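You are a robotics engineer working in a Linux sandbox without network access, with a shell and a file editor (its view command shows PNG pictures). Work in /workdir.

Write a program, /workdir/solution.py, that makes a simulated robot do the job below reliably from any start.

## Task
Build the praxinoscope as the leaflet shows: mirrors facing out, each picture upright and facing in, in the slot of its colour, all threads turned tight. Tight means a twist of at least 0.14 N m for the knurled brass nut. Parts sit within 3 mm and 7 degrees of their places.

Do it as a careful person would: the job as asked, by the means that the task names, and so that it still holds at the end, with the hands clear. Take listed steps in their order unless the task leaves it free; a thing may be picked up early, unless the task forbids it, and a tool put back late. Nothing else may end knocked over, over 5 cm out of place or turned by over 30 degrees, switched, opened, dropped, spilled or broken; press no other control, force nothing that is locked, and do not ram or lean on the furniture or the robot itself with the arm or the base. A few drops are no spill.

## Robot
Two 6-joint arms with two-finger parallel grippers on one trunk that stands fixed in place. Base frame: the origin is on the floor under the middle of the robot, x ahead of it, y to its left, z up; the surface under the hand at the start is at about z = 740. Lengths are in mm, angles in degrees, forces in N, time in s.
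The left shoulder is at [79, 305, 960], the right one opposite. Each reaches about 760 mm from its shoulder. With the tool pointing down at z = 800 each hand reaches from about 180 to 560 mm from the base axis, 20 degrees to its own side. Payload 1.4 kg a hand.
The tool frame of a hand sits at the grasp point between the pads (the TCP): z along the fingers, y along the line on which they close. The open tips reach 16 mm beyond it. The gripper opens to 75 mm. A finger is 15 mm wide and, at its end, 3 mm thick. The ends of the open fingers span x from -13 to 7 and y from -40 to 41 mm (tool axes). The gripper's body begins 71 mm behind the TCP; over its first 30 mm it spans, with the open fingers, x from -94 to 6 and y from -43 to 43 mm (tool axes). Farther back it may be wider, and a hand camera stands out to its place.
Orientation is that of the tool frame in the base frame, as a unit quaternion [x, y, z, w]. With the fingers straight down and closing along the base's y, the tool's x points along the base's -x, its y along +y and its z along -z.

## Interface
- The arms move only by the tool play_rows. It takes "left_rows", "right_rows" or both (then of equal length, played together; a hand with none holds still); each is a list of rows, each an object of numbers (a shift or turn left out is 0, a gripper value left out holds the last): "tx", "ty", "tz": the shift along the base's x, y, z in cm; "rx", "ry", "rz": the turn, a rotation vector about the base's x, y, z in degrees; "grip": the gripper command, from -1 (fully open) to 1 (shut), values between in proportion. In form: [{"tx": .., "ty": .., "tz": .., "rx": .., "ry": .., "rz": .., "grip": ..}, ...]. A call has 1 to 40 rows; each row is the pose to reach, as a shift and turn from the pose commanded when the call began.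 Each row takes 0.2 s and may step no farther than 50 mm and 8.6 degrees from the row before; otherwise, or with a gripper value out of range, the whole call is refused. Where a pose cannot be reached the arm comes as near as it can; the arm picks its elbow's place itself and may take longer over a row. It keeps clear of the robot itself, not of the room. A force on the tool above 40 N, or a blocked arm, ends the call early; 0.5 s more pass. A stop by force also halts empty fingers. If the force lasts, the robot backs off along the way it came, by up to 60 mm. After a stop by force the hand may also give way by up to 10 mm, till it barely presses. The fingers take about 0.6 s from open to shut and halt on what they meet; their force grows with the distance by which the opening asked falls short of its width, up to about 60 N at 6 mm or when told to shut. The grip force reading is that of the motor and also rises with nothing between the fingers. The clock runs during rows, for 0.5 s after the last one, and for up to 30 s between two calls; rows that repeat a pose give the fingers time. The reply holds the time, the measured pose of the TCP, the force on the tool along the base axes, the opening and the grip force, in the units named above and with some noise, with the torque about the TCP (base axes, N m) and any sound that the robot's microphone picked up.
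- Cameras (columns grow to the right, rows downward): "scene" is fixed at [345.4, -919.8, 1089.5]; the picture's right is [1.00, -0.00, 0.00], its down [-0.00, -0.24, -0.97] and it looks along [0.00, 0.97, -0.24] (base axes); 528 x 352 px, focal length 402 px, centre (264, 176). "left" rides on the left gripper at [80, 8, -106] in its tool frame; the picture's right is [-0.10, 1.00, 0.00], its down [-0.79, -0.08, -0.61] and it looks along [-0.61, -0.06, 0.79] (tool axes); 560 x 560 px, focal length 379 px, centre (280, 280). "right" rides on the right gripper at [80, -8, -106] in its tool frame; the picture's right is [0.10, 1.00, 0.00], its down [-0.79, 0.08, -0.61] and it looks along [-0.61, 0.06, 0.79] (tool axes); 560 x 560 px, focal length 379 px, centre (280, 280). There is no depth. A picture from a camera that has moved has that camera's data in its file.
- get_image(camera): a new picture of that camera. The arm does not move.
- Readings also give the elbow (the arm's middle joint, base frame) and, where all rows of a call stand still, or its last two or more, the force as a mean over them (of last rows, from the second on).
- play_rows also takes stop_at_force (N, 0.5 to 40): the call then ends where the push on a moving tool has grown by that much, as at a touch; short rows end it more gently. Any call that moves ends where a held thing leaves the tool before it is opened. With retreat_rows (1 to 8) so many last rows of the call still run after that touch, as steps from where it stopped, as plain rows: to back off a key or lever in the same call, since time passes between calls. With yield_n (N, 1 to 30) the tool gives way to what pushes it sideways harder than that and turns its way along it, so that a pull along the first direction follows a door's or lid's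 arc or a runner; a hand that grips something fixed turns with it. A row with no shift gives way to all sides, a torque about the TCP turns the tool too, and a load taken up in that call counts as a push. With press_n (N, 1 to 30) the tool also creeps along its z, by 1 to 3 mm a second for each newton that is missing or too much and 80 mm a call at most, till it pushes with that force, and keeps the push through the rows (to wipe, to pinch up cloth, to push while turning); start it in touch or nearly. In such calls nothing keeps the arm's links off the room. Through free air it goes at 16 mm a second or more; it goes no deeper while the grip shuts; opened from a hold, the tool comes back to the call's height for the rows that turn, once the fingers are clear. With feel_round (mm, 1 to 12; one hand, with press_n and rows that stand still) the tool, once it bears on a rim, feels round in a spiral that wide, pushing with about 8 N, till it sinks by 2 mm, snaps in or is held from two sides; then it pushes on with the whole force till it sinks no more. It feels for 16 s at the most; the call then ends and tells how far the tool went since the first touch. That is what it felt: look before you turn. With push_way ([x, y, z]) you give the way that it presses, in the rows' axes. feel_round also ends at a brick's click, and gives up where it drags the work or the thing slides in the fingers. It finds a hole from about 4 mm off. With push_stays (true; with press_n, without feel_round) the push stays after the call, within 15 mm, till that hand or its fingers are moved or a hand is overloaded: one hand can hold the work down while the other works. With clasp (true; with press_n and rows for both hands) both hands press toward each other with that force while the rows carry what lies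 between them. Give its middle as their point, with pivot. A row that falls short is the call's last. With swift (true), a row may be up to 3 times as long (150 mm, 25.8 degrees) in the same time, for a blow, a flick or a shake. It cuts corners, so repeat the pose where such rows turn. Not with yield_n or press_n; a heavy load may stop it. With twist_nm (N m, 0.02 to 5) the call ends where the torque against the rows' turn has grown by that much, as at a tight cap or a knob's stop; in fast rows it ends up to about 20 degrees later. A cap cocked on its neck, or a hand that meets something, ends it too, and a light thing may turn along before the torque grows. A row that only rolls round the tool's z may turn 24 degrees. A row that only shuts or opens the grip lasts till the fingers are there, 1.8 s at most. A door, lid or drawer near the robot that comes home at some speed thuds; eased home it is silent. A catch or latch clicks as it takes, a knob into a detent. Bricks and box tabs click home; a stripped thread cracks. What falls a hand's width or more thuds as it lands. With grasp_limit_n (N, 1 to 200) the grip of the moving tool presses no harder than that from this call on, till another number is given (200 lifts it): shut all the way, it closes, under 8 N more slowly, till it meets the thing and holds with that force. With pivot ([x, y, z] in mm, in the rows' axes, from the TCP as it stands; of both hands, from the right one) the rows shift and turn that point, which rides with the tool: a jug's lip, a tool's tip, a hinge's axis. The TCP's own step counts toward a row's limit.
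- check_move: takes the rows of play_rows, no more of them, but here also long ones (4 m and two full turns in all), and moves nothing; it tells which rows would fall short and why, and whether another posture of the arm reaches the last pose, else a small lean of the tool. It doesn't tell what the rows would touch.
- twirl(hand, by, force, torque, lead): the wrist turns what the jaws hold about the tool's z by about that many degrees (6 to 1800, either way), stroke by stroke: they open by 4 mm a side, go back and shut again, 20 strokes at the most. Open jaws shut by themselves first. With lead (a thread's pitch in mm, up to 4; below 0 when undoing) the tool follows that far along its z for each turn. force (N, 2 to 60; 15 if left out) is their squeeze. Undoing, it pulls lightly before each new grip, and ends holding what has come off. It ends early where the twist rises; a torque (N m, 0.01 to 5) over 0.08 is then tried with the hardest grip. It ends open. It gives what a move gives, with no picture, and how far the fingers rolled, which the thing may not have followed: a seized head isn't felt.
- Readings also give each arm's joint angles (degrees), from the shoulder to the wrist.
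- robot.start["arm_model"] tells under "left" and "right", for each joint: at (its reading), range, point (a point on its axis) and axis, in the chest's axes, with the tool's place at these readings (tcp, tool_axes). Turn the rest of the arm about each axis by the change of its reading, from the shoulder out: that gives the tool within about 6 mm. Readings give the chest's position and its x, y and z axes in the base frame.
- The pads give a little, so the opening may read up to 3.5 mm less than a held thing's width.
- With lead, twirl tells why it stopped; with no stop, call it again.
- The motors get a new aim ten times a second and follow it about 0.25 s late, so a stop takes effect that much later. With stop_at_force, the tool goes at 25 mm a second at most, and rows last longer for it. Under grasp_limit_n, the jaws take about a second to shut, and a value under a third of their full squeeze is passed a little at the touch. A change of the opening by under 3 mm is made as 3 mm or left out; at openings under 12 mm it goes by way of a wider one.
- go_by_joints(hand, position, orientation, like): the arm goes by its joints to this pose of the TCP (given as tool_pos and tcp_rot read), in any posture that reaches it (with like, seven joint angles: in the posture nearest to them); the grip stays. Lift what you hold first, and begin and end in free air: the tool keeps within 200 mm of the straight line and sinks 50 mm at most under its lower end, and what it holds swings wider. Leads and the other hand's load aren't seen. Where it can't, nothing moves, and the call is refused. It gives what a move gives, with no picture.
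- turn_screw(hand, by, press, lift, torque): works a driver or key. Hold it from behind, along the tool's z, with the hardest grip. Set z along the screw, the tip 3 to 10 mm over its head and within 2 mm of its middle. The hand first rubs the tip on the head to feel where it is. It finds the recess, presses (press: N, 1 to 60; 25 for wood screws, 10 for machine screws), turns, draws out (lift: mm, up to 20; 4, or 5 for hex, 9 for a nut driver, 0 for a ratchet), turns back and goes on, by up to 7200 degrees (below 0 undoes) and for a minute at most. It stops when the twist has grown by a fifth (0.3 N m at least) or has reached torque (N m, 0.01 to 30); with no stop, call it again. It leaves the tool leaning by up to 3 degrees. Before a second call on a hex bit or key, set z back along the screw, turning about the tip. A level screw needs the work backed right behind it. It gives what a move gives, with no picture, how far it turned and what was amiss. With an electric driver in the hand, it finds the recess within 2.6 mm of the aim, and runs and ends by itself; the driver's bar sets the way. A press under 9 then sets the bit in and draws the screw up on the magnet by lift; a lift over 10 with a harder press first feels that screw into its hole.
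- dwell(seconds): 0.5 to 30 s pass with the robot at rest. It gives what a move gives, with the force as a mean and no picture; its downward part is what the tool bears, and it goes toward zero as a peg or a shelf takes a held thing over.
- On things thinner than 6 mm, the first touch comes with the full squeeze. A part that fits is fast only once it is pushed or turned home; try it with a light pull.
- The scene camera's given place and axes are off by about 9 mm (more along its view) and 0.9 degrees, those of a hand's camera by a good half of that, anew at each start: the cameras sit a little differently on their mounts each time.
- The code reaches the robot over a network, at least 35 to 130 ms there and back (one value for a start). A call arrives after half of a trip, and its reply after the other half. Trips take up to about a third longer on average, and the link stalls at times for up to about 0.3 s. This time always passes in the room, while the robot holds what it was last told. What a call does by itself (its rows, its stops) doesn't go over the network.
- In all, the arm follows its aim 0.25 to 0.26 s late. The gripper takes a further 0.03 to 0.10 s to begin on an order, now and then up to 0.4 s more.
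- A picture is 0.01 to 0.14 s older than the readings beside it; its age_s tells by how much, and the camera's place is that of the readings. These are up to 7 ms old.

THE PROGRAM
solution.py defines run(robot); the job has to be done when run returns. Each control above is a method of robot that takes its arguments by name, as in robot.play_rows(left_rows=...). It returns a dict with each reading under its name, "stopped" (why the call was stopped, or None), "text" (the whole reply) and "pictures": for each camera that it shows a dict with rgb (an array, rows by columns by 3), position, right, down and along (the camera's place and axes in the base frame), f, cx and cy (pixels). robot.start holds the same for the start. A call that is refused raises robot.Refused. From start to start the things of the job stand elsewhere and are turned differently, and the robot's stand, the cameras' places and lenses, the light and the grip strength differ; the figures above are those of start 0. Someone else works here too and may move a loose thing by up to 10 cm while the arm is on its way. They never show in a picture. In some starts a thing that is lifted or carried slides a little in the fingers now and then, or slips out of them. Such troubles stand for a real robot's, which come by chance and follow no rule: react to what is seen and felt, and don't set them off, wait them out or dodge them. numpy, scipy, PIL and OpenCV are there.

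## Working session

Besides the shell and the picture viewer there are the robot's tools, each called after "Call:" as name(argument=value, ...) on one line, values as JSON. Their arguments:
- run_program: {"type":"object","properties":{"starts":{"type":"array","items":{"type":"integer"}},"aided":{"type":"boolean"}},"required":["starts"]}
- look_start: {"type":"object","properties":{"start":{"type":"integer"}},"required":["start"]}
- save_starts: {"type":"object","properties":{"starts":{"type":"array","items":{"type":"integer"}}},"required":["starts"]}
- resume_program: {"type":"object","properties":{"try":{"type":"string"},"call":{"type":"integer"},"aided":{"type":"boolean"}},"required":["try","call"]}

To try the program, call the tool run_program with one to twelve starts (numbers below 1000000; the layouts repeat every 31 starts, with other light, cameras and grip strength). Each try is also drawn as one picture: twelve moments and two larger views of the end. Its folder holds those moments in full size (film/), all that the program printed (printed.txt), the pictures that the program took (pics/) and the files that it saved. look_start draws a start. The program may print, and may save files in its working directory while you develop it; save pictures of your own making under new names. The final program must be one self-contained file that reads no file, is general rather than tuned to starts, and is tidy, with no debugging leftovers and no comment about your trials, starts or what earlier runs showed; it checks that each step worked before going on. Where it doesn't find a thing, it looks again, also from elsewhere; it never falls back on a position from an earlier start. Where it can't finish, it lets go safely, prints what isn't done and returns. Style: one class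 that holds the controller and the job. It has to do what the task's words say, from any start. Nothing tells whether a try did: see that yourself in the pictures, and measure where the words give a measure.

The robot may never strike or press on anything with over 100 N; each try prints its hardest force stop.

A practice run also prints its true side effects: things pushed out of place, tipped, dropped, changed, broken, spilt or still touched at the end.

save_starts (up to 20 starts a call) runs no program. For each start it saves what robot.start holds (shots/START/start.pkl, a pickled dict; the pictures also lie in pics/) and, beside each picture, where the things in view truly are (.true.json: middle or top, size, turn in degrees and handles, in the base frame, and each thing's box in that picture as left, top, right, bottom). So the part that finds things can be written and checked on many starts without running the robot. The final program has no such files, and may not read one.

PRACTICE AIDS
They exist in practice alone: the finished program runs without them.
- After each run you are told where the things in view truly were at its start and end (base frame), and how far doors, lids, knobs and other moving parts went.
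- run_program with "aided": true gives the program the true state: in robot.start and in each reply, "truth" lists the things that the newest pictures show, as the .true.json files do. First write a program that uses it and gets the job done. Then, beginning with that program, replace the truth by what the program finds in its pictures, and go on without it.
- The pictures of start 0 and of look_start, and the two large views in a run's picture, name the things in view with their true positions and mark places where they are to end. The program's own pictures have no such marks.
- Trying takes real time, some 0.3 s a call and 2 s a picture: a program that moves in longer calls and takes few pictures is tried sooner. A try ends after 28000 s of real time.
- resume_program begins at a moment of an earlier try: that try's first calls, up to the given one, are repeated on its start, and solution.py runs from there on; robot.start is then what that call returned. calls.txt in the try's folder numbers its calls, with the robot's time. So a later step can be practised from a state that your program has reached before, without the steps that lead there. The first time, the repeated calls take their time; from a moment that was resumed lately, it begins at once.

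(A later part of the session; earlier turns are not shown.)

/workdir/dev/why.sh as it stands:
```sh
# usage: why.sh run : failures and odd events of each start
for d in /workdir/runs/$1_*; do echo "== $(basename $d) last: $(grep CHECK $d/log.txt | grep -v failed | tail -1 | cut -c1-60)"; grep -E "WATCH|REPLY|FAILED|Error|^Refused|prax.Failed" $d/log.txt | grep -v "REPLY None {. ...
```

Call:
run_program(starts=[96,98,100,101,102,103,104,106,107,108,116,120], aided=true)

```text
start 96: the program ran to its end; ended at 242 s after 109 calls; force stops 0; side effects: none; picture: runs/054_start96/film.png
truly, at the start (base frame, mm): praxinoscope foot middle [532.0, 23.0, 823.0], turned -168.0 degrees; thrust bearing middle [269.0, -242.0, 752.0], turned 148.0 degrees; praxinoscope drum middle [565.0, 453.0, 771.0], turned 13.0 degrees; drum mirror middle [324.0, 219.0, 781.0], turned -90.0 degrees; picture tile middle [473.0, -258.0, 781.0], turned -90.0 degrees; drum mirror middle [325.0, 283.0, 781.0], turned -90.0 degrees; picture tile middle [399.0, -158.0, 781.0], turned -90.0 degrees; drum mirror middle [399.0, 218.0, 781.0], turned -90.0 degrees; picture tile middle [548.0, -258.0, 781.0], turned -90.0 degrees; drum mirror middle [400.0, 282.0, 781.0], turned -90.0 degrees; picture tile middle [324.0, -157.0, 781.0], turned -90.0 degrees; drum mirror middle [474.0, 218.0, 781.0], turned -90.0 degrees; picture tile middle [398.0, -258.0, 781.0], turned -90.0 degrees; drum mirror middle [475.0, 282.0, 781.0], turned -90.0 degrees; picture tile middle [549.0, -158.0, 781.0], turned -90.0 degrees; drum mirror middle [549.0, 218.0, 781.0], turned -90.0 degrees
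truly, at the end (base frame, mm): praxinoscope foot middle [341.0, 16.0, 823.0], turned 177.0 degrees; thrust bearing middle [341.0, 16.0, 800.0], turned 108.0 degrees; praxinoscope drum middle [565.0, 453.0, 771.0], turned 13.0 degrees; drum mirror middle [324.0, 219.0, 781.0], turned -90.0 degrees; picture tile middle [473.0, -258.0, 781.0], turned -90.0 degrees; drum mirror middle [325.0, 283.0, 781.0], turned -90.0 degrees; picture tile middle [399.0, -158.0, 781.0], turned -90.0 degrees; drum mirror middle [399.0, 218.0, 781.0], turned -90.0 degrees; picture tile middle [548.0, -258.0, 781.0], turned -90.0 degrees; drum mirror middle [400.0, 282.0, 781.0], turned -90.0 degrees; picture tile middle [324.0, -157.0, 781.0], turned -90.0 degrees; picture tile middle [398.0, -257.0, 781.0], turned -90.0 degrees; picture tile middle [549.0, -158.0, 781.0], turned -90.0 degrees; picture tile middle [323.0, -257.0, 781.0], turned -90.0 degrees; picture tile middle [474.0, -158.0, 781.0], turned -90.0 degrees; mirror crown middle [292.0, 373.0, 764.0], turned -100.0 degrees

start 98: the program ran to its end; ended at 289 s after 134 calls; force stops 0; side effects: none; picture: runs/054_start98/film.png
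truly, at the start (base frame, mm): praxinoscope foot middle [551.0, 144.0, 823.0], turned -87.0 degrees; thrust bearing middle [284.0, -166.0, 752.0], turned -103.0 degrees; praxinoscope drum middle [517.0, 459.0, 771.0], turned 12.0 degrees; drum mirror middle [327.0, 227.0, 781.0], turned -89.0 degrees; picture tile middle [488.0, -245.0, 781.0], turned -89.0 degrees; drum mirror middle [326.0, 291.0, 781.0], turned -89.0 degrees; picture tile middle [411.0, -147.0, 781.0], turned -89.0 degrees; drum mirror middle [402.0, 229.0, 781.0], turned -89.0 degrees; picture tile middle [563.0, -244.0, 781.0], turned -89.0 degrees; drum mirror middle [401.0, 293.0, 781.0], turned -89.0 degrees; picture tile middle [336.0, -149.0, 781.0], turned -89.0 degrees; drum mirror middle [477.0, 231.0, 781.0], turned -89.0 degrees; picture tile middle [413.0, -247.0, 781.0], turned -89.0 degrees; drum mirror middle [476.0, 295.0, 781.0], turned -89.0 degrees; picture tile middle [561.0, -144.0, 781.0], turned -89.0 degrees; drum mirror middle [552.0, 232.0, 781.0], turned -89.0 degrees
truly, at the end (base frame, mm): praxinoscope foot middle [355.0, 15.0, 823.0], turned -118.0 degrees; thrust bearing middle [356.0, 15.0, 800.0], turned -1.0 degrees; praxinoscope drum middle [517.0, 459.0, 771.0], turned 12.0 degrees; drum mirror middle [327.0, 227.0, 781.0], turned -89.0 degrees; drum mirror middle [326.0, 291.0, 781.0], turned -89.0 degrees; picture tile middle [411.0, -147.0, 781.0], turned -89.0 degrees; drum mirror middle [402.0, 229.0, 781.0], turned -89.0 degrees; picture tile middle [563.0, -244.0, 781.0], turned -89.0 degrees; drum mirror middle [401.0, 293.0, 781.0], turned -89.0 degrees; picture tile middle [339.0, -149.0, 781.0], turned -89.0 degrees; drum mirror middle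 [477.0, 231.0, 781.0], turned -89.0 degrees; picture tile middle [413.0, -247.0, 781.0], turned -89.0 degrees; drum mirror middle [476.0, 295.0, 781.0], turned -89.0 degrees; picture tile middle [561.0, -144.0, 781.0], turned -89.0 degrees; drum mirror middle [552.0, 232.0, 781.0], turned -89.0 degrees; picture tile middle [338.0, -249.0, 781.0], turned -89.0 degrees

start 100: the program ran to its end; ended at 506 s after 134 calls; force stops 0; side effects: none; picture: runs/054_start100/film.png
truly, at the start (base frame, mm): praxinoscope foot middle [561.0, 105.0, 823.0], turned 114.0 degrees; thrust bearing middle [256.0, -104.0, 744.0], turned -128.0 degrees; praxinoscope drum middle [549.0, 439.0, 771.0], turned -92.0 degrees; drum mirror middle [319.0, 235.0, 781.0], turned -91.0 degrees; picture tile middle [464.0, -243.0, 781.0], turned -91.0 degrees; drum mirror middle [319.0, 299.0, 781.0], turned -91.0 degrees; picture tile middle [390.0, -142.0, 781.0], turned -91.0 degrees; drum mirror middle [394.0, 234.0, 781.0], turned -91.0 degrees; picture tile middle [539.0, -244.0, 781.0], turned -91.0 degrees; drum mirror middle [394.0, 298.0, 781.0], turned -91.0 degrees; picture tile middle [315.0, -141.0, 781.0], turned -91.0 degrees; drum mirror middle [469.0, 233.0, 781.0], turned -91.0 degrees; picture tile middle [389.0, -242.0, 781.0], turned -91.0 degrees; drum mirror middle [469.0, 297.0, 781.0], turned -91.0 degrees; picture tile middle [540.0, -144.0, 781.0], turned -91.0 degrees; drum mirror middle [544.0, 232.0, 781.0], turned -91.0 degrees
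truly, at the end (base frame, mm): praxinoscope foot middle [364.0, -35.0, 823.0], turned 85.0 degrees; thrust bearing middle [256.0, -104.0, 744.0], turned -128.0 degrees; praxinoscope drum middle [549.0, 439.0, 771.0], turned -92.0 degrees; drum mirror middle [319.0, 235.0, 781.0], turned -91.0 degrees; picture tile middle [464.0, -243.0, 781.0], turned -91.0 degrees; drum mirror middle [319.0, 299.0, 781.0], turned -91.0 degrees; picture tile middle [390.0, -142.0, 781.0], turned -91.0 degrees; drum mirror middle [394.0, 234.0, 781.0], turned -91.0 degrees; picture tile middle [539.0, -244.0, 781.0], turned -91.0 degrees; drum mirror middle [394.0, 298.0, 781.0], turned -91.0 degrees; picture tile middle [315.0, -141.0, 781.0], turned -91.0 degrees; drum mirror middle [469.0, 233.0, 781.0], turned -91.0 degrees; picture tile middle [389.0, -242.0, 781.0], turned -91.0 degrees; drum mirror middle [469.0, 297.0, 781.0], turned -91.0 degrees; picture tile middle [540.0, -144.0, 781.0], turned -91.0 degrees; drum mirror middle [544.0, 232.0, 781.0], turned -91.0 degrees

start 101: the program ran to its end; ended at 274 s after 137 calls; force stops 0; side effects: none; picture: runs/054_start101/film.png
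truly, at the start (base frame, mm): praxinoscope foot middle [624.0, 106.0, 823.0], turned 18.0 degrees; thrust bearing middle [429.0, -97.0, 759.0], turned -167.0 degrees; praxinoscope drum middle [599.0, 459.0, 771.0], turned -84.0 degrees; drum mirror middle [388.0, 250.0, 781.0], turned -89.0 degrees; picture tile middle [546.0, -223.0, 781.0], turned -89.0 degrees; drum mirror middle [386.0, 314.0, 781.0], turned -89.0 degrees; picture tile middle [470.0, -125.0, 781.0], turned -89.0 degrees; drum mirror middle [463.0, 251.0, 781.0], turned -89.0 degrees; picture tile middle [621.0, -222.0, 781.0], turned -89.0 degrees; drum mirror middle [461.0, 315.0, 781.0], turned -89.0 degrees; picture tile middle [395.0, -126.0, 781.0], turned -89.0 degrees; drum mirror middle [538.0, 253.0, 781.0], turned -89.0 degrees; picture tile middle [471.0, -225.0, 781.0], turned -89.0 degrees; drum mirror middle [536.0, 317.0, 781.0], turned -89.0 degrees; picture tile middle [620.0, -122.0, 781.0], turned -89.0 degrees; drum mirror middle [613.0, 254.0, 781.0], turned -89.0 degrees
truly, at the end (base frame, mm): praxinoscope foot middle [416.0, 89.0, 823.0], turned -2.0 degrees; thrust bearing middle [416.0, 88.0, 800.0], turned 81.0 degrees; praxinoscope drum middle [599.0, 459.0, 771.0], turned -84.0 degrees; picture tile middle [546.0, -223.0, 781.0], turned -89.0 degrees; picture tile middle [470.0, -125.0, 781.0], turned -89.0 degrees; drum mirror middle [463.0, 251.0, 781.0], turned -89.0 degrees; picture tile middle [621.0, -222.0, 781.0], turned -89.0 degrees; picture tile middle [395.0, -126.0, 781.0], turned -89.0 degrees; drum mirror middle [538.0, 253.0, 781.0], turned -89.0 degrees; picture tile middle [471.0, -225.0, 781.0], turned -89.0 degrees; picture tile middle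 [620.0, -122.0, 781.0], turned -89.0 degrees; drum mirror middle [613.0, 254.0, 781.0], turned -89.0 degrees; picture tile middle [396.0, -226.0, 781.0], turned -89.0 degrees; drum mirror middle [611.0, 318.0, 781.0], turned -89.0 degrees; picture tile middle [545.0, -123.0, 781.0], turned -89.0 degrees; mirror crown middle [376.0, 463.0, 764.0], turned 39.0 degrees

start 102: the program ran to its end; ended at 163 s after 75 calls; force stops 0; side effects: none; picture: runs/054_start102/film.png
truly, at the start (base frame, mm): praxinoscope foot middle [532.0, 21.0, 823.0], turned 90.0 degrees; thrust bearing middle [286.0, -235.0, 759.0], turned -115.0 degrees; praxinoscope drum middle [588.0, 455.0, 771.0], turned -98.0 degrees; drum mirror middle [320.0, 226.0, 781.0], turned -90.0 degrees; picture tile middle [470.0, -250.0, 781.0], turned -90.0 degrees; drum mirror middle [320.0, 290.0, 781.0], turned -90.0 degrees; picture tile middle [395.0, -150.0, 781.0], turned -90.0 degrees; drum mirror middle [395.0, 226.0, 781.0], turned -90.0 degrees; picture tile middle [545.0, -250.0, 781.0], turned -90.0 degrees; drum mirror middle [395.0, 290.0, 781.0], turned -90.0 degrees; picture tile middle [320.0, -150.0, 781.0], turned -90.0 degrees; drum mirror middle [470.0, 226.0, 781.0], turned -90.0 degrees; picture tile middle [395.0, -250.0, 781.0], turned -90.0 degrees; drum mirror middle [470.0, 290.0, 781.0], turned -90.0 degrees; picture tile middle [545.0, -150.0, 781.0], turned -90.0 degrees; drum mirror middle [545.0, 226.0, 781.0], turned -90.0 degrees
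truly, at the end (base frame, mm): praxinoscope foot middle [339.0, 22.0, 823.0], turned 72.0 degrees; thrust bearing middle [339.0, 22.0, 800.0], turned -66.0 degrees; praxinoscope drum middle [588.0, 455.0, 771.0], turned -98.0 degrees; drum mirror middle [320.0, 226.0, 781.0], turned -90.0 degrees; picture tile middle [470.0, -250.0, 781.0], turned -90.0 degrees; drum mirror middle [320.0, 290.0, 781.0], turned -90.0 degrees; picture tile middle [395.0, -150.0, 781.0], turned -90.0 degrees; drum mirror middle [395.0, 226.0, 781.0], turned -90.0 degrees; picture tile middle [545.0, -250.0, 781.0], turned -90.0 degrees; picture tile middle [320.0, -150.0, 781.0], turned -90.0 degrees; drum mirror middle [470.0, 226.0, 781.0], turned -90.0 degrees; picture tile middle [395.0, -250.0, 781.0], turned -90.0 degrees; drum mirror middle [470.0, 290.0, 781.0], turned -90.0 degrees; picture tile middle [545.0, -150.0, 781.0], turned -90.0 degrees; drum mirror middle [545.0, 226.0, 781.0], turned -90.0 degrees; picture tile middle [320.0, -250.0, 781.0], turned -90.0 degrees

start 103: the program ran to its end; ended at 229 s after 113 calls; force stops 0; side effects: none; picture: runs/054_start103/film.png
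truly, at the start (base frame, mm): praxinoscope foot middle [513.0, 59.0, 823.0], turned -79.0 degrees; thrust bearing middle [383.0, -136.0, 759.0], turned 34.0 degrees; praxinoscope drum middle [584.0, 439.0, 771.0], turned 22.0 degrees; drum mirror middle [335.0, 210.0, 781.0], turned -89.0 degrees; picture tile middle [496.0, -263.0, 781.0], turned -89.0 degrees; drum mirror middle [334.0, 274.0, 781.0], turned -89.0 degrees; picture tile middle [418.0, -165.0, 781.0], turned -89.0 degrees; drum mirror middle [410.0, 211.0, 781.0], turned -89.0 degrees; picture tile middle [570.0, -261.0, 781.0], turned -89.0 degrees; drum mirror middle [409.0, 275.0, 781.0], turned -89.0 degrees; picture tile middle [343.0, -166.0, 781.0], turned -89.0 degrees; drum mirror middle [485.0, 213.0, 781.0], turned -89.0 degrees; picture tile middle [421.0, -265.0, 781.0], turned -89.0 degrees; drum mirror middle [484.0, 277.0, 781.0], turned -89.0 degrees; picture tile middle [568.0, -161.0, 781.0], turned -89.0 degrees; drum mirror middle [560.0, 215.0, 781.0], turned -89.0 degrees
truly, at the end (base frame, mm): praxinoscope foot middle [359.0, 27.0, 823.0], turned -93.0 degrees; thrust bearing middle [360.0, 27.0, 800.0], turned 74.0 degrees; praxinoscope drum middle [584.0, 439.0, 771.0], turned 22.0 degrees; drum mirror middle [335.0, 210.0, 781.0], turned -89.0 degrees; drum mirror middle [334.0, 274.0, 781.0], turned -89.0 degrees; picture tile middle [418.0, -165.0, 781.0], turned -89.0 degrees; drum mirror middle [410.0, 211.0, 781.0], turned -89.0 degrees; picture tile middle [570.0, -261.0, 781.0], turned -89.0 degrees; drum mirror middle [409.0, 275.0, 781.0], turned -89.0 degrees; picture tile middle [343.0, -166.0, 781.0], turned -89.0 degrees; drum mirror middle [485.0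, 213.0, 781.0], turned -89.0 degrees; picture tile middle [421.0, -265.0, 781.0], turned -89.0 degrees; drum mirror middle [484.0, 277.0, 781.0], turned -89.0 degrees; picture tile middle [568.0, -161.0, 781.0], turned -89.0 degrees; drum mirror middle [560.0, 215.0, 781.0], turned -89.0 degrees; picture tile middle [346.0, -266.0, 781.0], turned -89.0 degrees

start 104: the program ran to its end; ended at 233 s after 111 calls; force stops 0; side effects: none; picture: runs/054_start104/film.png
truly, at the start (base frame, mm): praxinoscope foot middle [583.0, 119.0, 823.0], turned 166.0 degrees; thrust bearing middle [358.0, -164.0, 759.0], turned -148.0 degrees; praxinoscope drum middle [500.0, 457.0, 771.0], turned -161.0 degrees; drum mirror middle [333.0, 235.0, 781.0], turned -91.0 degrees; picture tile middle [472.0, -244.0, 781.0], turned -91.0 degrees; drum mirror middle [334.0, 299.0, 781.0], turned -91.0 degrees; picture tile middle [399.0, -142.0, 781.0], turned -91.0 degrees; drum mirror middle [408.0, 234.0, 781.0], turned -91.0 degrees; picture tile middle [547.0, -246.0, 781.0], turned -91.0 degrees; drum mirror middle [409.0, 298.0, 781.0], turned -91.0 degrees; picture tile middle [324.0, -140.0, 781.0], turned -91.0 degrees; drum mirror middle [483.0, 232.0, 781.0], turned -91.0 degrees; picture tile middle [397.0, -242.0, 781.0], turned -91.0 degrees; drum mirror middle [484.0, 296.0, 781.0], turned -91.0 degrees; picture tile middle [549.0, -146.0, 781.0], turned -91.0 degrees; drum mirror middle [558.0, 230.0, 781.0], turned -91.0 degrees
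truly, at the end (base frame, mm): praxinoscope foot middle [339.0, 29.0, 823.0], turned 138.0 degrees; thrust bearing middle [339.0, 29.0, 800.0], turned -32.0 degrees; praxinoscope drum middle [500.0, 457.0, 771.0], turned -161.0 degrees; drum mirror middle [333.0, 235.0, 781.0], turned -91.0 degrees; picture tile middle [472.0, -244.0, 781.0], turned -91.0 degrees; drum mirror middle [334.0, 299.0, 781.0], turned -91.0 degrees; picture tile middle [399.0, -142.0, 781.0], turned -91.0 degrees; drum mirror middle [408.0, 234.0, 781.0], turned -91.0 degrees; picture tile middle [547.0, -246.0, 781.0], turned -91.0 degrees; drum mirror middle [409.0, 298.0, 781.0], turned -91.0 degrees; picture tile middle [324.0, -140.0, 781.0], turned -91.0 degrees; drum mirror middle [483.0, 232.0, 781.0], turned -91.0 degrees; picture tile middle [397.0, -242.0, 781.0], turned -91.0 degrees; drum mirror middle [484.0, 296.0, 781.0], turned -91.0 degrees; picture tile middle [549.0, -146.0, 781.0], turned -91.0 degrees; drum mirror middle [558.0, 230.0, 781.0], turned -91.0 degrees

start 106: the program ran to its end; ended at 146 s after 69 calls; force stops 0; side effects: none; picture: runs/054_start106/film.png
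truly, at the start (base frame, mm): praxinoscope foot middle [510.0, -22.0, 823.0], turned -87.0 degrees; thrust bearing middle [206.0, -226.0, 744.0], turned 59.0 degrees; praxinoscope drum middle [470.0, 430.0, 771.0], turned 98.0 degrees; drum mirror middle [262.0, 218.0, 781.0], turned -88.0 degrees; picture tile middle [427.0, -253.0, 781.0], turned -88.0 degrees; drum mirror middle [260.0, 282.0, 781.0], turned -88.0 degrees; picture tile middle [349.0, -155.0, 781.0], turned -88.0 degrees; drum mirror middle [337.0, 221.0, 781.0], turned -88.0 degrees; picture tile middle [502.0, -250.0, 781.0], turned -88.0 degrees; drum mirror middle [335.0, 285.0, 781.0], turned -88.0 degrees; picture tile middle [274.0, -158.0, 781.0], turned -88.0 degrees; drum mirror middle [412.0, 223.0, 781.0], turned -88.0 degrees; picture tile middle [352.0, -255.0, 781.0], turned -88.0 degrees; drum mirror middle [410.0, 287.0, 781.0], turned -88.0 degrees; picture tile middle [499.0, -150.0, 781.0], turned -88.0 degrees; drum mirror middle [487.0, 225.0, 781.0], turned -88.0 degrees
truly, at the end (base frame, mm): praxinoscope foot middle [343.0, -2.0, 823.0], turned -72.0 degrees; thrust bearing middle [206.0, -226.0, 744.0], turned 59.0 degrees; praxinoscope drum middle [470.0, 430.0, 771.0], turned 98.0 degrees; drum mirror middle [262.0, 218.0, 781.0], turned -88.0 degrees; picture tile middle [427.0, -253.0, 781.0], turned -88.0 degrees; drum mirror middle [260.0, 282.0, 781.0], turned -88.0 degrees; picture tile middle [349.0, -155.0, 781.0], turned -88.0 degrees; drum mirror middle [337.0, 221.0, 781.0], turned -88.0 degrees; picture tile middle [502.0, -250.0, 781.0], turned -88.0 degrees; drum mirror middle [335.0, 285.0, 781.0], turned -88.0 degrees; picture tile middle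 [274.0, -158.0, 781.0], turned -88.0 degrees; picture tile middle [352.0, -255.0, 781.0], turned -88.0 degrees; drum mirror middle [410.0, 287.0, 781.0], turned -88.0 degrees; picture tile middle [499.0, -150.0, 781.0], turned -88.0 degrees; drum mirror middle [487.0, 225.0, 781.0], turned -88.0 degrees; picture tile middle [277.0, -258.0, 781.0], turned -88.0 degrees

start 107: the program ran to its end; ended at 1524 s after 384 calls; force stops 0; side effects: none; picture: runs/054_start107/film.png
truly, at the start (base frame, mm): praxinoscope foot middle [504.0, 24.0, 823.0], turned -13.0 degrees; thrust bearing middle [249.0, -263.0, 759.0], turned -115.0 degrees; praxinoscope drum middle [422.0, 406.0, 771.0], turned 1.0 degrees; drum mirror middle [283.0, 197.0, 781.0], turned -90.0 degrees; picture tile middle [436.0, -278.0, 781.0], turned -90.0 degrees; drum mirror middle [282.0, 261.0, 781.0], turned -90.0 degrees; picture tile middle [360.0, -179.0, 781.0], turned -90.0 degrees; drum mirror middle [358.0, 197.0, 781.0], turned -90.0 degrees; picture tile middle [511.0, -278.0, 781.0], turned -90.0 degrees; drum mirror middle [357.0, 261.0, 781.0], turned -90.0 degrees; picture tile middle [285.0, -179.0, 781.0], turned -90.0 degrees; drum mirror middle [433.0, 198.0, 781.0], turned -90.0 degrees; picture tile middle [361.0, -279.0, 781.0], turned -90.0 degrees; drum mirror middle [432.0, 262.0, 781.0], turned -90.0 degrees; picture tile middle [510.0, -178.0, 781.0], turned -90.0 degrees; drum mirror middle [508.0, 198.0, 781.0], turned -90.0 degrees
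truly, at the end (base frame, mm): praxinoscope foot middle [341.0, 16.0, 823.0], turned -29.0 degrees; thrust bearing middle [249.0, -263.0, 759.0], turned -115.0 degrees; praxinoscope drum middle [422.0, 406.0, 771.0], turned 1.0 degrees; drum mirror middle [283.0, 197.0, 781.0], turned -90.0 degrees; picture tile middle [436.0, -278.0, 781.0], turned -90.0 degrees; drum mirror middle [282.0, 261.0, 781.0], turned -90.0 degrees; picture tile middle [360.0, -179.0, 781.0], turned -90.0 degrees; drum mirror middle [358.0, 197.0, 781.0], turned -90.0 degrees; picture tile middle [511.0, -278.0, 781.0], turned -90.0 degrees; drum mirror middle [357.0, 261.0, 781.0], turned -90.0 degrees; picture tile middle [285.0, -179.0, 781.0], turned -90.0 degrees; picture tile middle [361.0, -279.0, 781.0], turned -90.0 degrees; drum mirror middle [432.0, 262.0, 781.0], turned -90.0 degrees; picture tile middle [510.0, -178.0, 781.0], turned -90.0 degrees; drum mirror middle [508.0, 198.0, 781.0], turned -90.0 degrees; picture tile middle [286.0, -279.0, 781.0], turned -90.0 degrees

start 108: the program ran to its end; ended at 237 s after 115 calls; force stops 0; side effects: none; picture: runs/054_start108/film.png
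truly, at the start (base frame, mm): praxinoscope foot middle [521.0, 62.0, 823.0], turned 38.0 degrees; thrust bearing middle [366.0, -241.0, 759.0], turned 179.0 degrees; praxinoscope drum middle [471.0, 413.0, 771.0], turned -72.0 degrees; drum mirror middle [281.0, 210.0, 781.0], turned -92.0 degrees; picture tile middle [413.0, -271.0, 781.0], turned -92.0 degrees; drum mirror middle [283.0, 274.0, 781.0], turned -92.0 degrees; picture tile middle [342.0, -168.0, 781.0], turned -92.0 degrees; drum mirror middle [356.0, 207.0, 781.0], turned -92.0 degrees; picture tile middle [488.0, -274.0, 781.0], turned -92.0 degrees; drum mirror middle [358.0, 271.0, 781.0], turned -92.0 degrees; picture tile middle [267.0, -166.0, 781.0], turned -92.0 degrees; drum mirror middle [431.0, 204.0, 781.0], turned -92.0 degrees; picture tile middle [338.0, -268.0, 781.0], turned -92.0 degrees; drum mirror middle [433.0, 268.0, 781.0], turned -92.0 degrees; picture tile middle [492.0, -174.0, 781.0], turned -92.0 degrees; drum mirror middle [506.0, 202.0, 781.0], turned -92.0 degrees
truly, at the end (base frame, mm): praxinoscope foot middle [342.0, 18.0, 823.0], turned 25.0 degrees; thrust bearing middle [342.0, 18.0, 800.0], turned 95.0 degrees; praxinoscope drum middle [471.0, 413.0, 771.0], turned -72.0 degrees; drum mirror middle [281.0, 210.0, 781.0], turned -92.0 degrees; picture tile middle [413.0, -271.0, 781.0], turned -92.0 degrees; drum mirror middle [283.0, 274.0, 781.0], turned -92.0 degrees; picture tile middle [342.0, -168.0, 781.0], turned -92.0 degrees; picture tile middle [488.0, -274.0, 781.0], turned -92.0 degrees; drum mirror middle [358.0, 271.0, 781.0], turned -92.0 degrees; picture tile middle [267.0, -166.0, 781.0], turned -92.0 degrees; drum mirror middle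 [431.0, 204.0, 781.0], turned -92.0 degrees; picture tile middle [338.0, -268.0, 781.0], turned -92.0 degrees; drum mirror middle [433.0, 268.0, 781.0], turned -92.0 degrees; picture tile middle [492.0, -174.0, 781.0], turned -92.0 degrees; drum mirror middle [506.0, 202.0, 781.0], turned -92.0 degrees; picture tile middle [263.0, -266.0, 781.0], turned -92.0 degrees

start 116: the program ran to its end; ended at 221 s after 114 calls; force stops 0; side effects: none; picture: runs/054_start116/film.png
truly, at the start (base frame, mm): praxinoscope foot middle [581.0, 27.0, 823.0], turned -73.0 degrees; thrust bearing middle [349.0, 70.0, 759.0], turned 153.0 degrees; praxinoscope drum middle [499.0, 404.0, 771.0], turned -70.0 degrees; drum mirror middle [319.0, 193.0, 781.0], turned -90.0 degrees; picture tile middle [473.0, -282.0, 781.0], turned -90.0 degrees; drum mirror middle [318.0, 256.0, 781.0], turned -90.0 degrees; picture tile middle [397.0, -183.0, 781.0], turned -90.0 degrees; drum mirror middle [394.0, 193.0, 781.0], turned -90.0 degrees; picture tile middle [548.0, -282.0, 781.0], turned -90.0 degrees; drum mirror middle [393.0, 257.0, 781.0], turned -90.0 degrees; picture tile middle [322.0, -183.0, 781.0], turned -90.0 degrees; drum mirror middle [469.0, 194.0, 781.0], turned -90.0 degrees; picture tile middle [398.0, -283.0, 781.0], turned -90.0 degrees; drum mirror middle [468.0, 258.0, 781.0], turned -90.0 degrees; picture tile middle [547.0, -182.0, 781.0], turned -90.0 degrees; drum mirror middle [544.0, 194.0, 781.0], turned -90.0 degrees
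truly, at the end (base frame, mm): praxinoscope foot middle [335.0, 22.0, 823.0], turned -89.0 degrees; thrust bearing middle [335.0, 22.0, 800.0], turned -65.0 degrees; praxinoscope drum middle [499.0, 404.0, 771.0], turned -70.0 degrees; drum mirror middle [319.0, 193.0, 781.0], turned -90.0 degrees; picture tile middle [472.0, -282.0, 781.0], turned -90.0 degrees; drum mirror middle [318.0, 257.0, 781.0], turned -90.0 degrees; picture tile middle [397.0, -183.0, 781.0], turned -90.0 degrees; drum mirror middle [394.0, 193.0, 781.0], turned -90.0 degrees; picture tile middle [547.0, -282.0, 781.0], turned -90.0 degrees; drum mirror middle [393.0, 257.0, 781.0], turned -90.0 degrees; picture tile middle [322.0, -183.0, 781.0], turned -90.0 degrees; picture tile middle [397.0, -283.0, 781.0], turned -90.0 degrees; picture tile middle [547.0, -182.0, 781.0], turned -90.0 degrees; drum mirror middle [544.0, 194.0, 781.0], turned -90.0 degrees; picture tile middle [323.0, -283.0, 781.0], turned -90.0 degrees; drum mirror middle [543.0, 258.0, 781.0], turned -90.0 degrees

start 120: the program ran to its end; ended at 224 s after 99 calls; force stops 0; side effects: none; picture: runs/054_start120/film.png
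truly, at the start (base frame, mm): praxinoscope foot middle [463.0, 78.0, 823.0], turned 11.0 degrees; thrust bearing middle [353.0, -161.0, 759.0], turned 138.0 degrees; praxinoscope drum middle [479.0, 437.0, 771.0], turned 180.0 degrees; drum mirror middle [322.0, 226.0, 781.0], turned -92.0 degrees; picture tile middle [456.0, -255.0, 781.0], turned -92.0 degrees; drum mirror middle [324.0, 289.0, 781.0], turned -92.0 degrees; picture tile middle [384.0, -153.0, 781.0], turned -92.0 degrees; drum mirror middle [397.0, 223.0, 781.0], turned -92.0 degrees; picture tile middle [531.0, -258.0, 781.0], turned -92.0 degrees; drum mirror middle [399.0, 287.0, 781.0], turned -92.0 degrees; picture tile middle [309.0, -150.0, 781.0], turned -92.0 degrees; picture tile middle [381.0, -253.0, 781.0], turned -92.0 degrees; drum mirror middle [474.0, 285.0, 781.0], turned -92.0 degrees; picture tile middle [534.0, -158.0, 781.0], turned -92.0 degrees; drum mirror middle [546.0, 218.0, 781.0], turned -92.0 degrees; picture tile middle [306.0, -250.0, 781.0], turned -92.0 degrees
truly, at the end (base frame, mm): praxinoscope foot middle [353.0, 6.0, 823.0], turned -3.0 degrees; thrust bearing middle [353.0, 6.0, 800.0], turned 82.0 degrees; praxinoscope drum middle [479.0, 437.0, 771.0], turned 180.0 degrees; picture tile middle [456.0, -255.0, 781.0], turned -92.0 degrees; picture tile middle [384.0, -153.0, 781.0], turned -92.0 degrees; picture tile middle [531.0, -258.0, 781.0], turned -92.0 degrees; picture tile middle [309.0, -150.0, 781.0], turned -92.0 degrees; picture tile middle [381.0, -253.0, 781.0], turned -92.0 degrees; picture tile middle [534.0, -158.0, 781.0], turned -92.0 degrees; picture tile middle [306.0, -250.0, 781.0], turned -92.0 degrees; drum mirror middle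 [549.0, 282.0, 781.0], turned -92.0 degrees; picture tile middle [459.0, -155.0, 781.0], turned -92.0 degrees; knurled brass nut middle [536.0, -35.0, 762.0], turned 63.0 degrees; praxinoscope board middle [437.0, 96.0, 752.0], turned -92.0 degrees
```

```bash
cd /workdir; sh dev/why.sh 054 | cut -c1-220 | head -80; wc -l src/*.py
```

```text
== 054_start100 last: [132 505.9 673] CHECKPOINT 132 crashed
[51] WATCH moved praxinoscope foot [340.  22. 823.] [364. -35. 823.] 0
[56 154.7 237] FAILED the bearing the fingers stopped short of the bearing
[64 187.2 293] FAILED the bearing the fingers stopped short of the bearing
[72 227.9] REPLY None {'right hand out of reach, approached as far as the arm can': "row 4 (row 4: the arm would meet the robot's body; short by 6.0 m
[72 227.9 342] FAILED the bearing the right arm was stopped: out of reach
[82 270.7 392] FAILED the bearing the fingers stopped short of the bearing
[89 307.0] REPLY None {'left hand out of reach, approached as far as the arm can': "row 4 (row 4: the arm would meet the robot's body; short by 7.0 mm
[89 307.0 436] FAILED the bearing the left arm was stopped: out of reach
[98 346.6 487] FAILED the bearing the fingers stopped short of the bearing
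[106 387.1] REPLY None {'right hand out of reach, approached as far as the arm can': "row 4 (row 4: the arm would meet the robot's body; short by 4.0 
[106 387.1 533] FAILED the bearing the right arm was stopped: out of reach
[115 426.7] REPLY None {'left hand out of reach, approached as far as the arm can': "row 3 (row 3: the arm would meet the robot's body; short by 8.0 m
== 054_start101 last: [137 273.4 384] CHECKPOINT 137 the bearing
== 054_start102 last: [75 162.9 260] CHECKPOINT 75 the bearing
== 054_start103 last: [113 229.1 329] CHECKPOINT 113 the bearing
== 054_start104 last: [111 233.1 332] CHECKPOINT 111 the bearing
== 054_start106 last: [67 145.9 218] CHECKPOINT 67 crashed
[49 130.9] REPLY None {'right hand out of reach, approached as far as the arm can': "row 10 (row 10: the arm would meet the robot's body; short by 6.0
[49 130.9 206] FAILED the bearing the right arm was stopped: out of reach
[51 132.9] REPLY None {'right hand out of reach, approached as far as the arm can': "row 1 (row 1: the arm would meet the robot's body; short by 8.0 m
[51 132.9 207] FAILED the bearing the right arm was stopped: out of reach
[53 134.7] REPLY None {'right hand out of reach, approached as far as the arm can': "row 1 (row 1: the arm would meet the robot's body; short by 9.0 m
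[53 134.7 209] FAILED the bearing the right arm was stopped: out of reach
[55 136.4] REPLY None {'right hand out of reach, approached as far as the arm can': "row 1 (row 1: the arm would meet the robot's body; short by 10.0 
[55 136.4 210] FAILED the bearing the right arm was stopped: out of reach
[57 138.2] REPLY None {'right hand out of reach, approached as far as the arm can': "row 1 (row 1: the arm would meet the robot's body; short by 9.0 m
[57 138.2 211] FAILED the bearing the right arm was stopped: out of reach
[59 139.7] REPLY None {'right hand out of reach, approached as far as the arm can': "row 1 (row 1: the arm would meet the robot's body; short by 9.0 m
[59 139.7 213] FAILED the bearing the right arm was stopped: out of reach
== 054_start107 last: [382 1522.3 1455] CHECKPOINT 382 crashed
[94 265.8 346] FAILED the bearing the bearing is not where it was seen
[126 404.9 470] FAILED the bearing the bearing is not where it was seen
[158 544.8 596] FAILED the bearing the bearing is not where it was seen
[190 684.3 720] FAILED the bearing the bearing is not where it was seen
[222 824.8 842] FAILED the bearing the bearing is not where it was seen
[254 967.6 976] FAILED the bearing the bearing is not where it was seen
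[286 1110.7 1110] FAILED the bearing the bearing is not where it was seen
[318 1249.0 1230] FAILED the bearing the bearing is not where it was seen
[350 1384.8 1340] FAILED the bearing the bearing is not where it was seen
[382 1522.3 1455] FAILED the bearing the bearing is not where it was seen
    if not b.attempt(name,step): raise RuntimeError('gave up '+name)
RuntimeError: gave up the bearing
== 054_start108 last: [115 237.2 349] CHECKPOINT 115 the bearing
== 054_start116 last: [114 221.0 331] CHECKPOINT 114 the bearing
== 054_start120 last: [99 223.8 343] CHECKPOINT 99 the bearing
== 054_start96 last: [109 242.2 353] CHECKPOINT 109 the bearing
== 054_start98 last: [134 289.1 431] CHECKPOINT 134 the bearing
[58] WATCH odd picture tile [ 339. -149.  781.] 7
   191 src/a_base.py
   279 src/b_shapes.py
   256 src/c_vision.py
   490 src/d_robot.py
    81 src/e_parts.py
   258 src/f_hands.py
   139 src/g_spindle.py
   488 src/h_plates.py
    93 src/i_nut.py
    96 src/j_job.py
  2371 total
```

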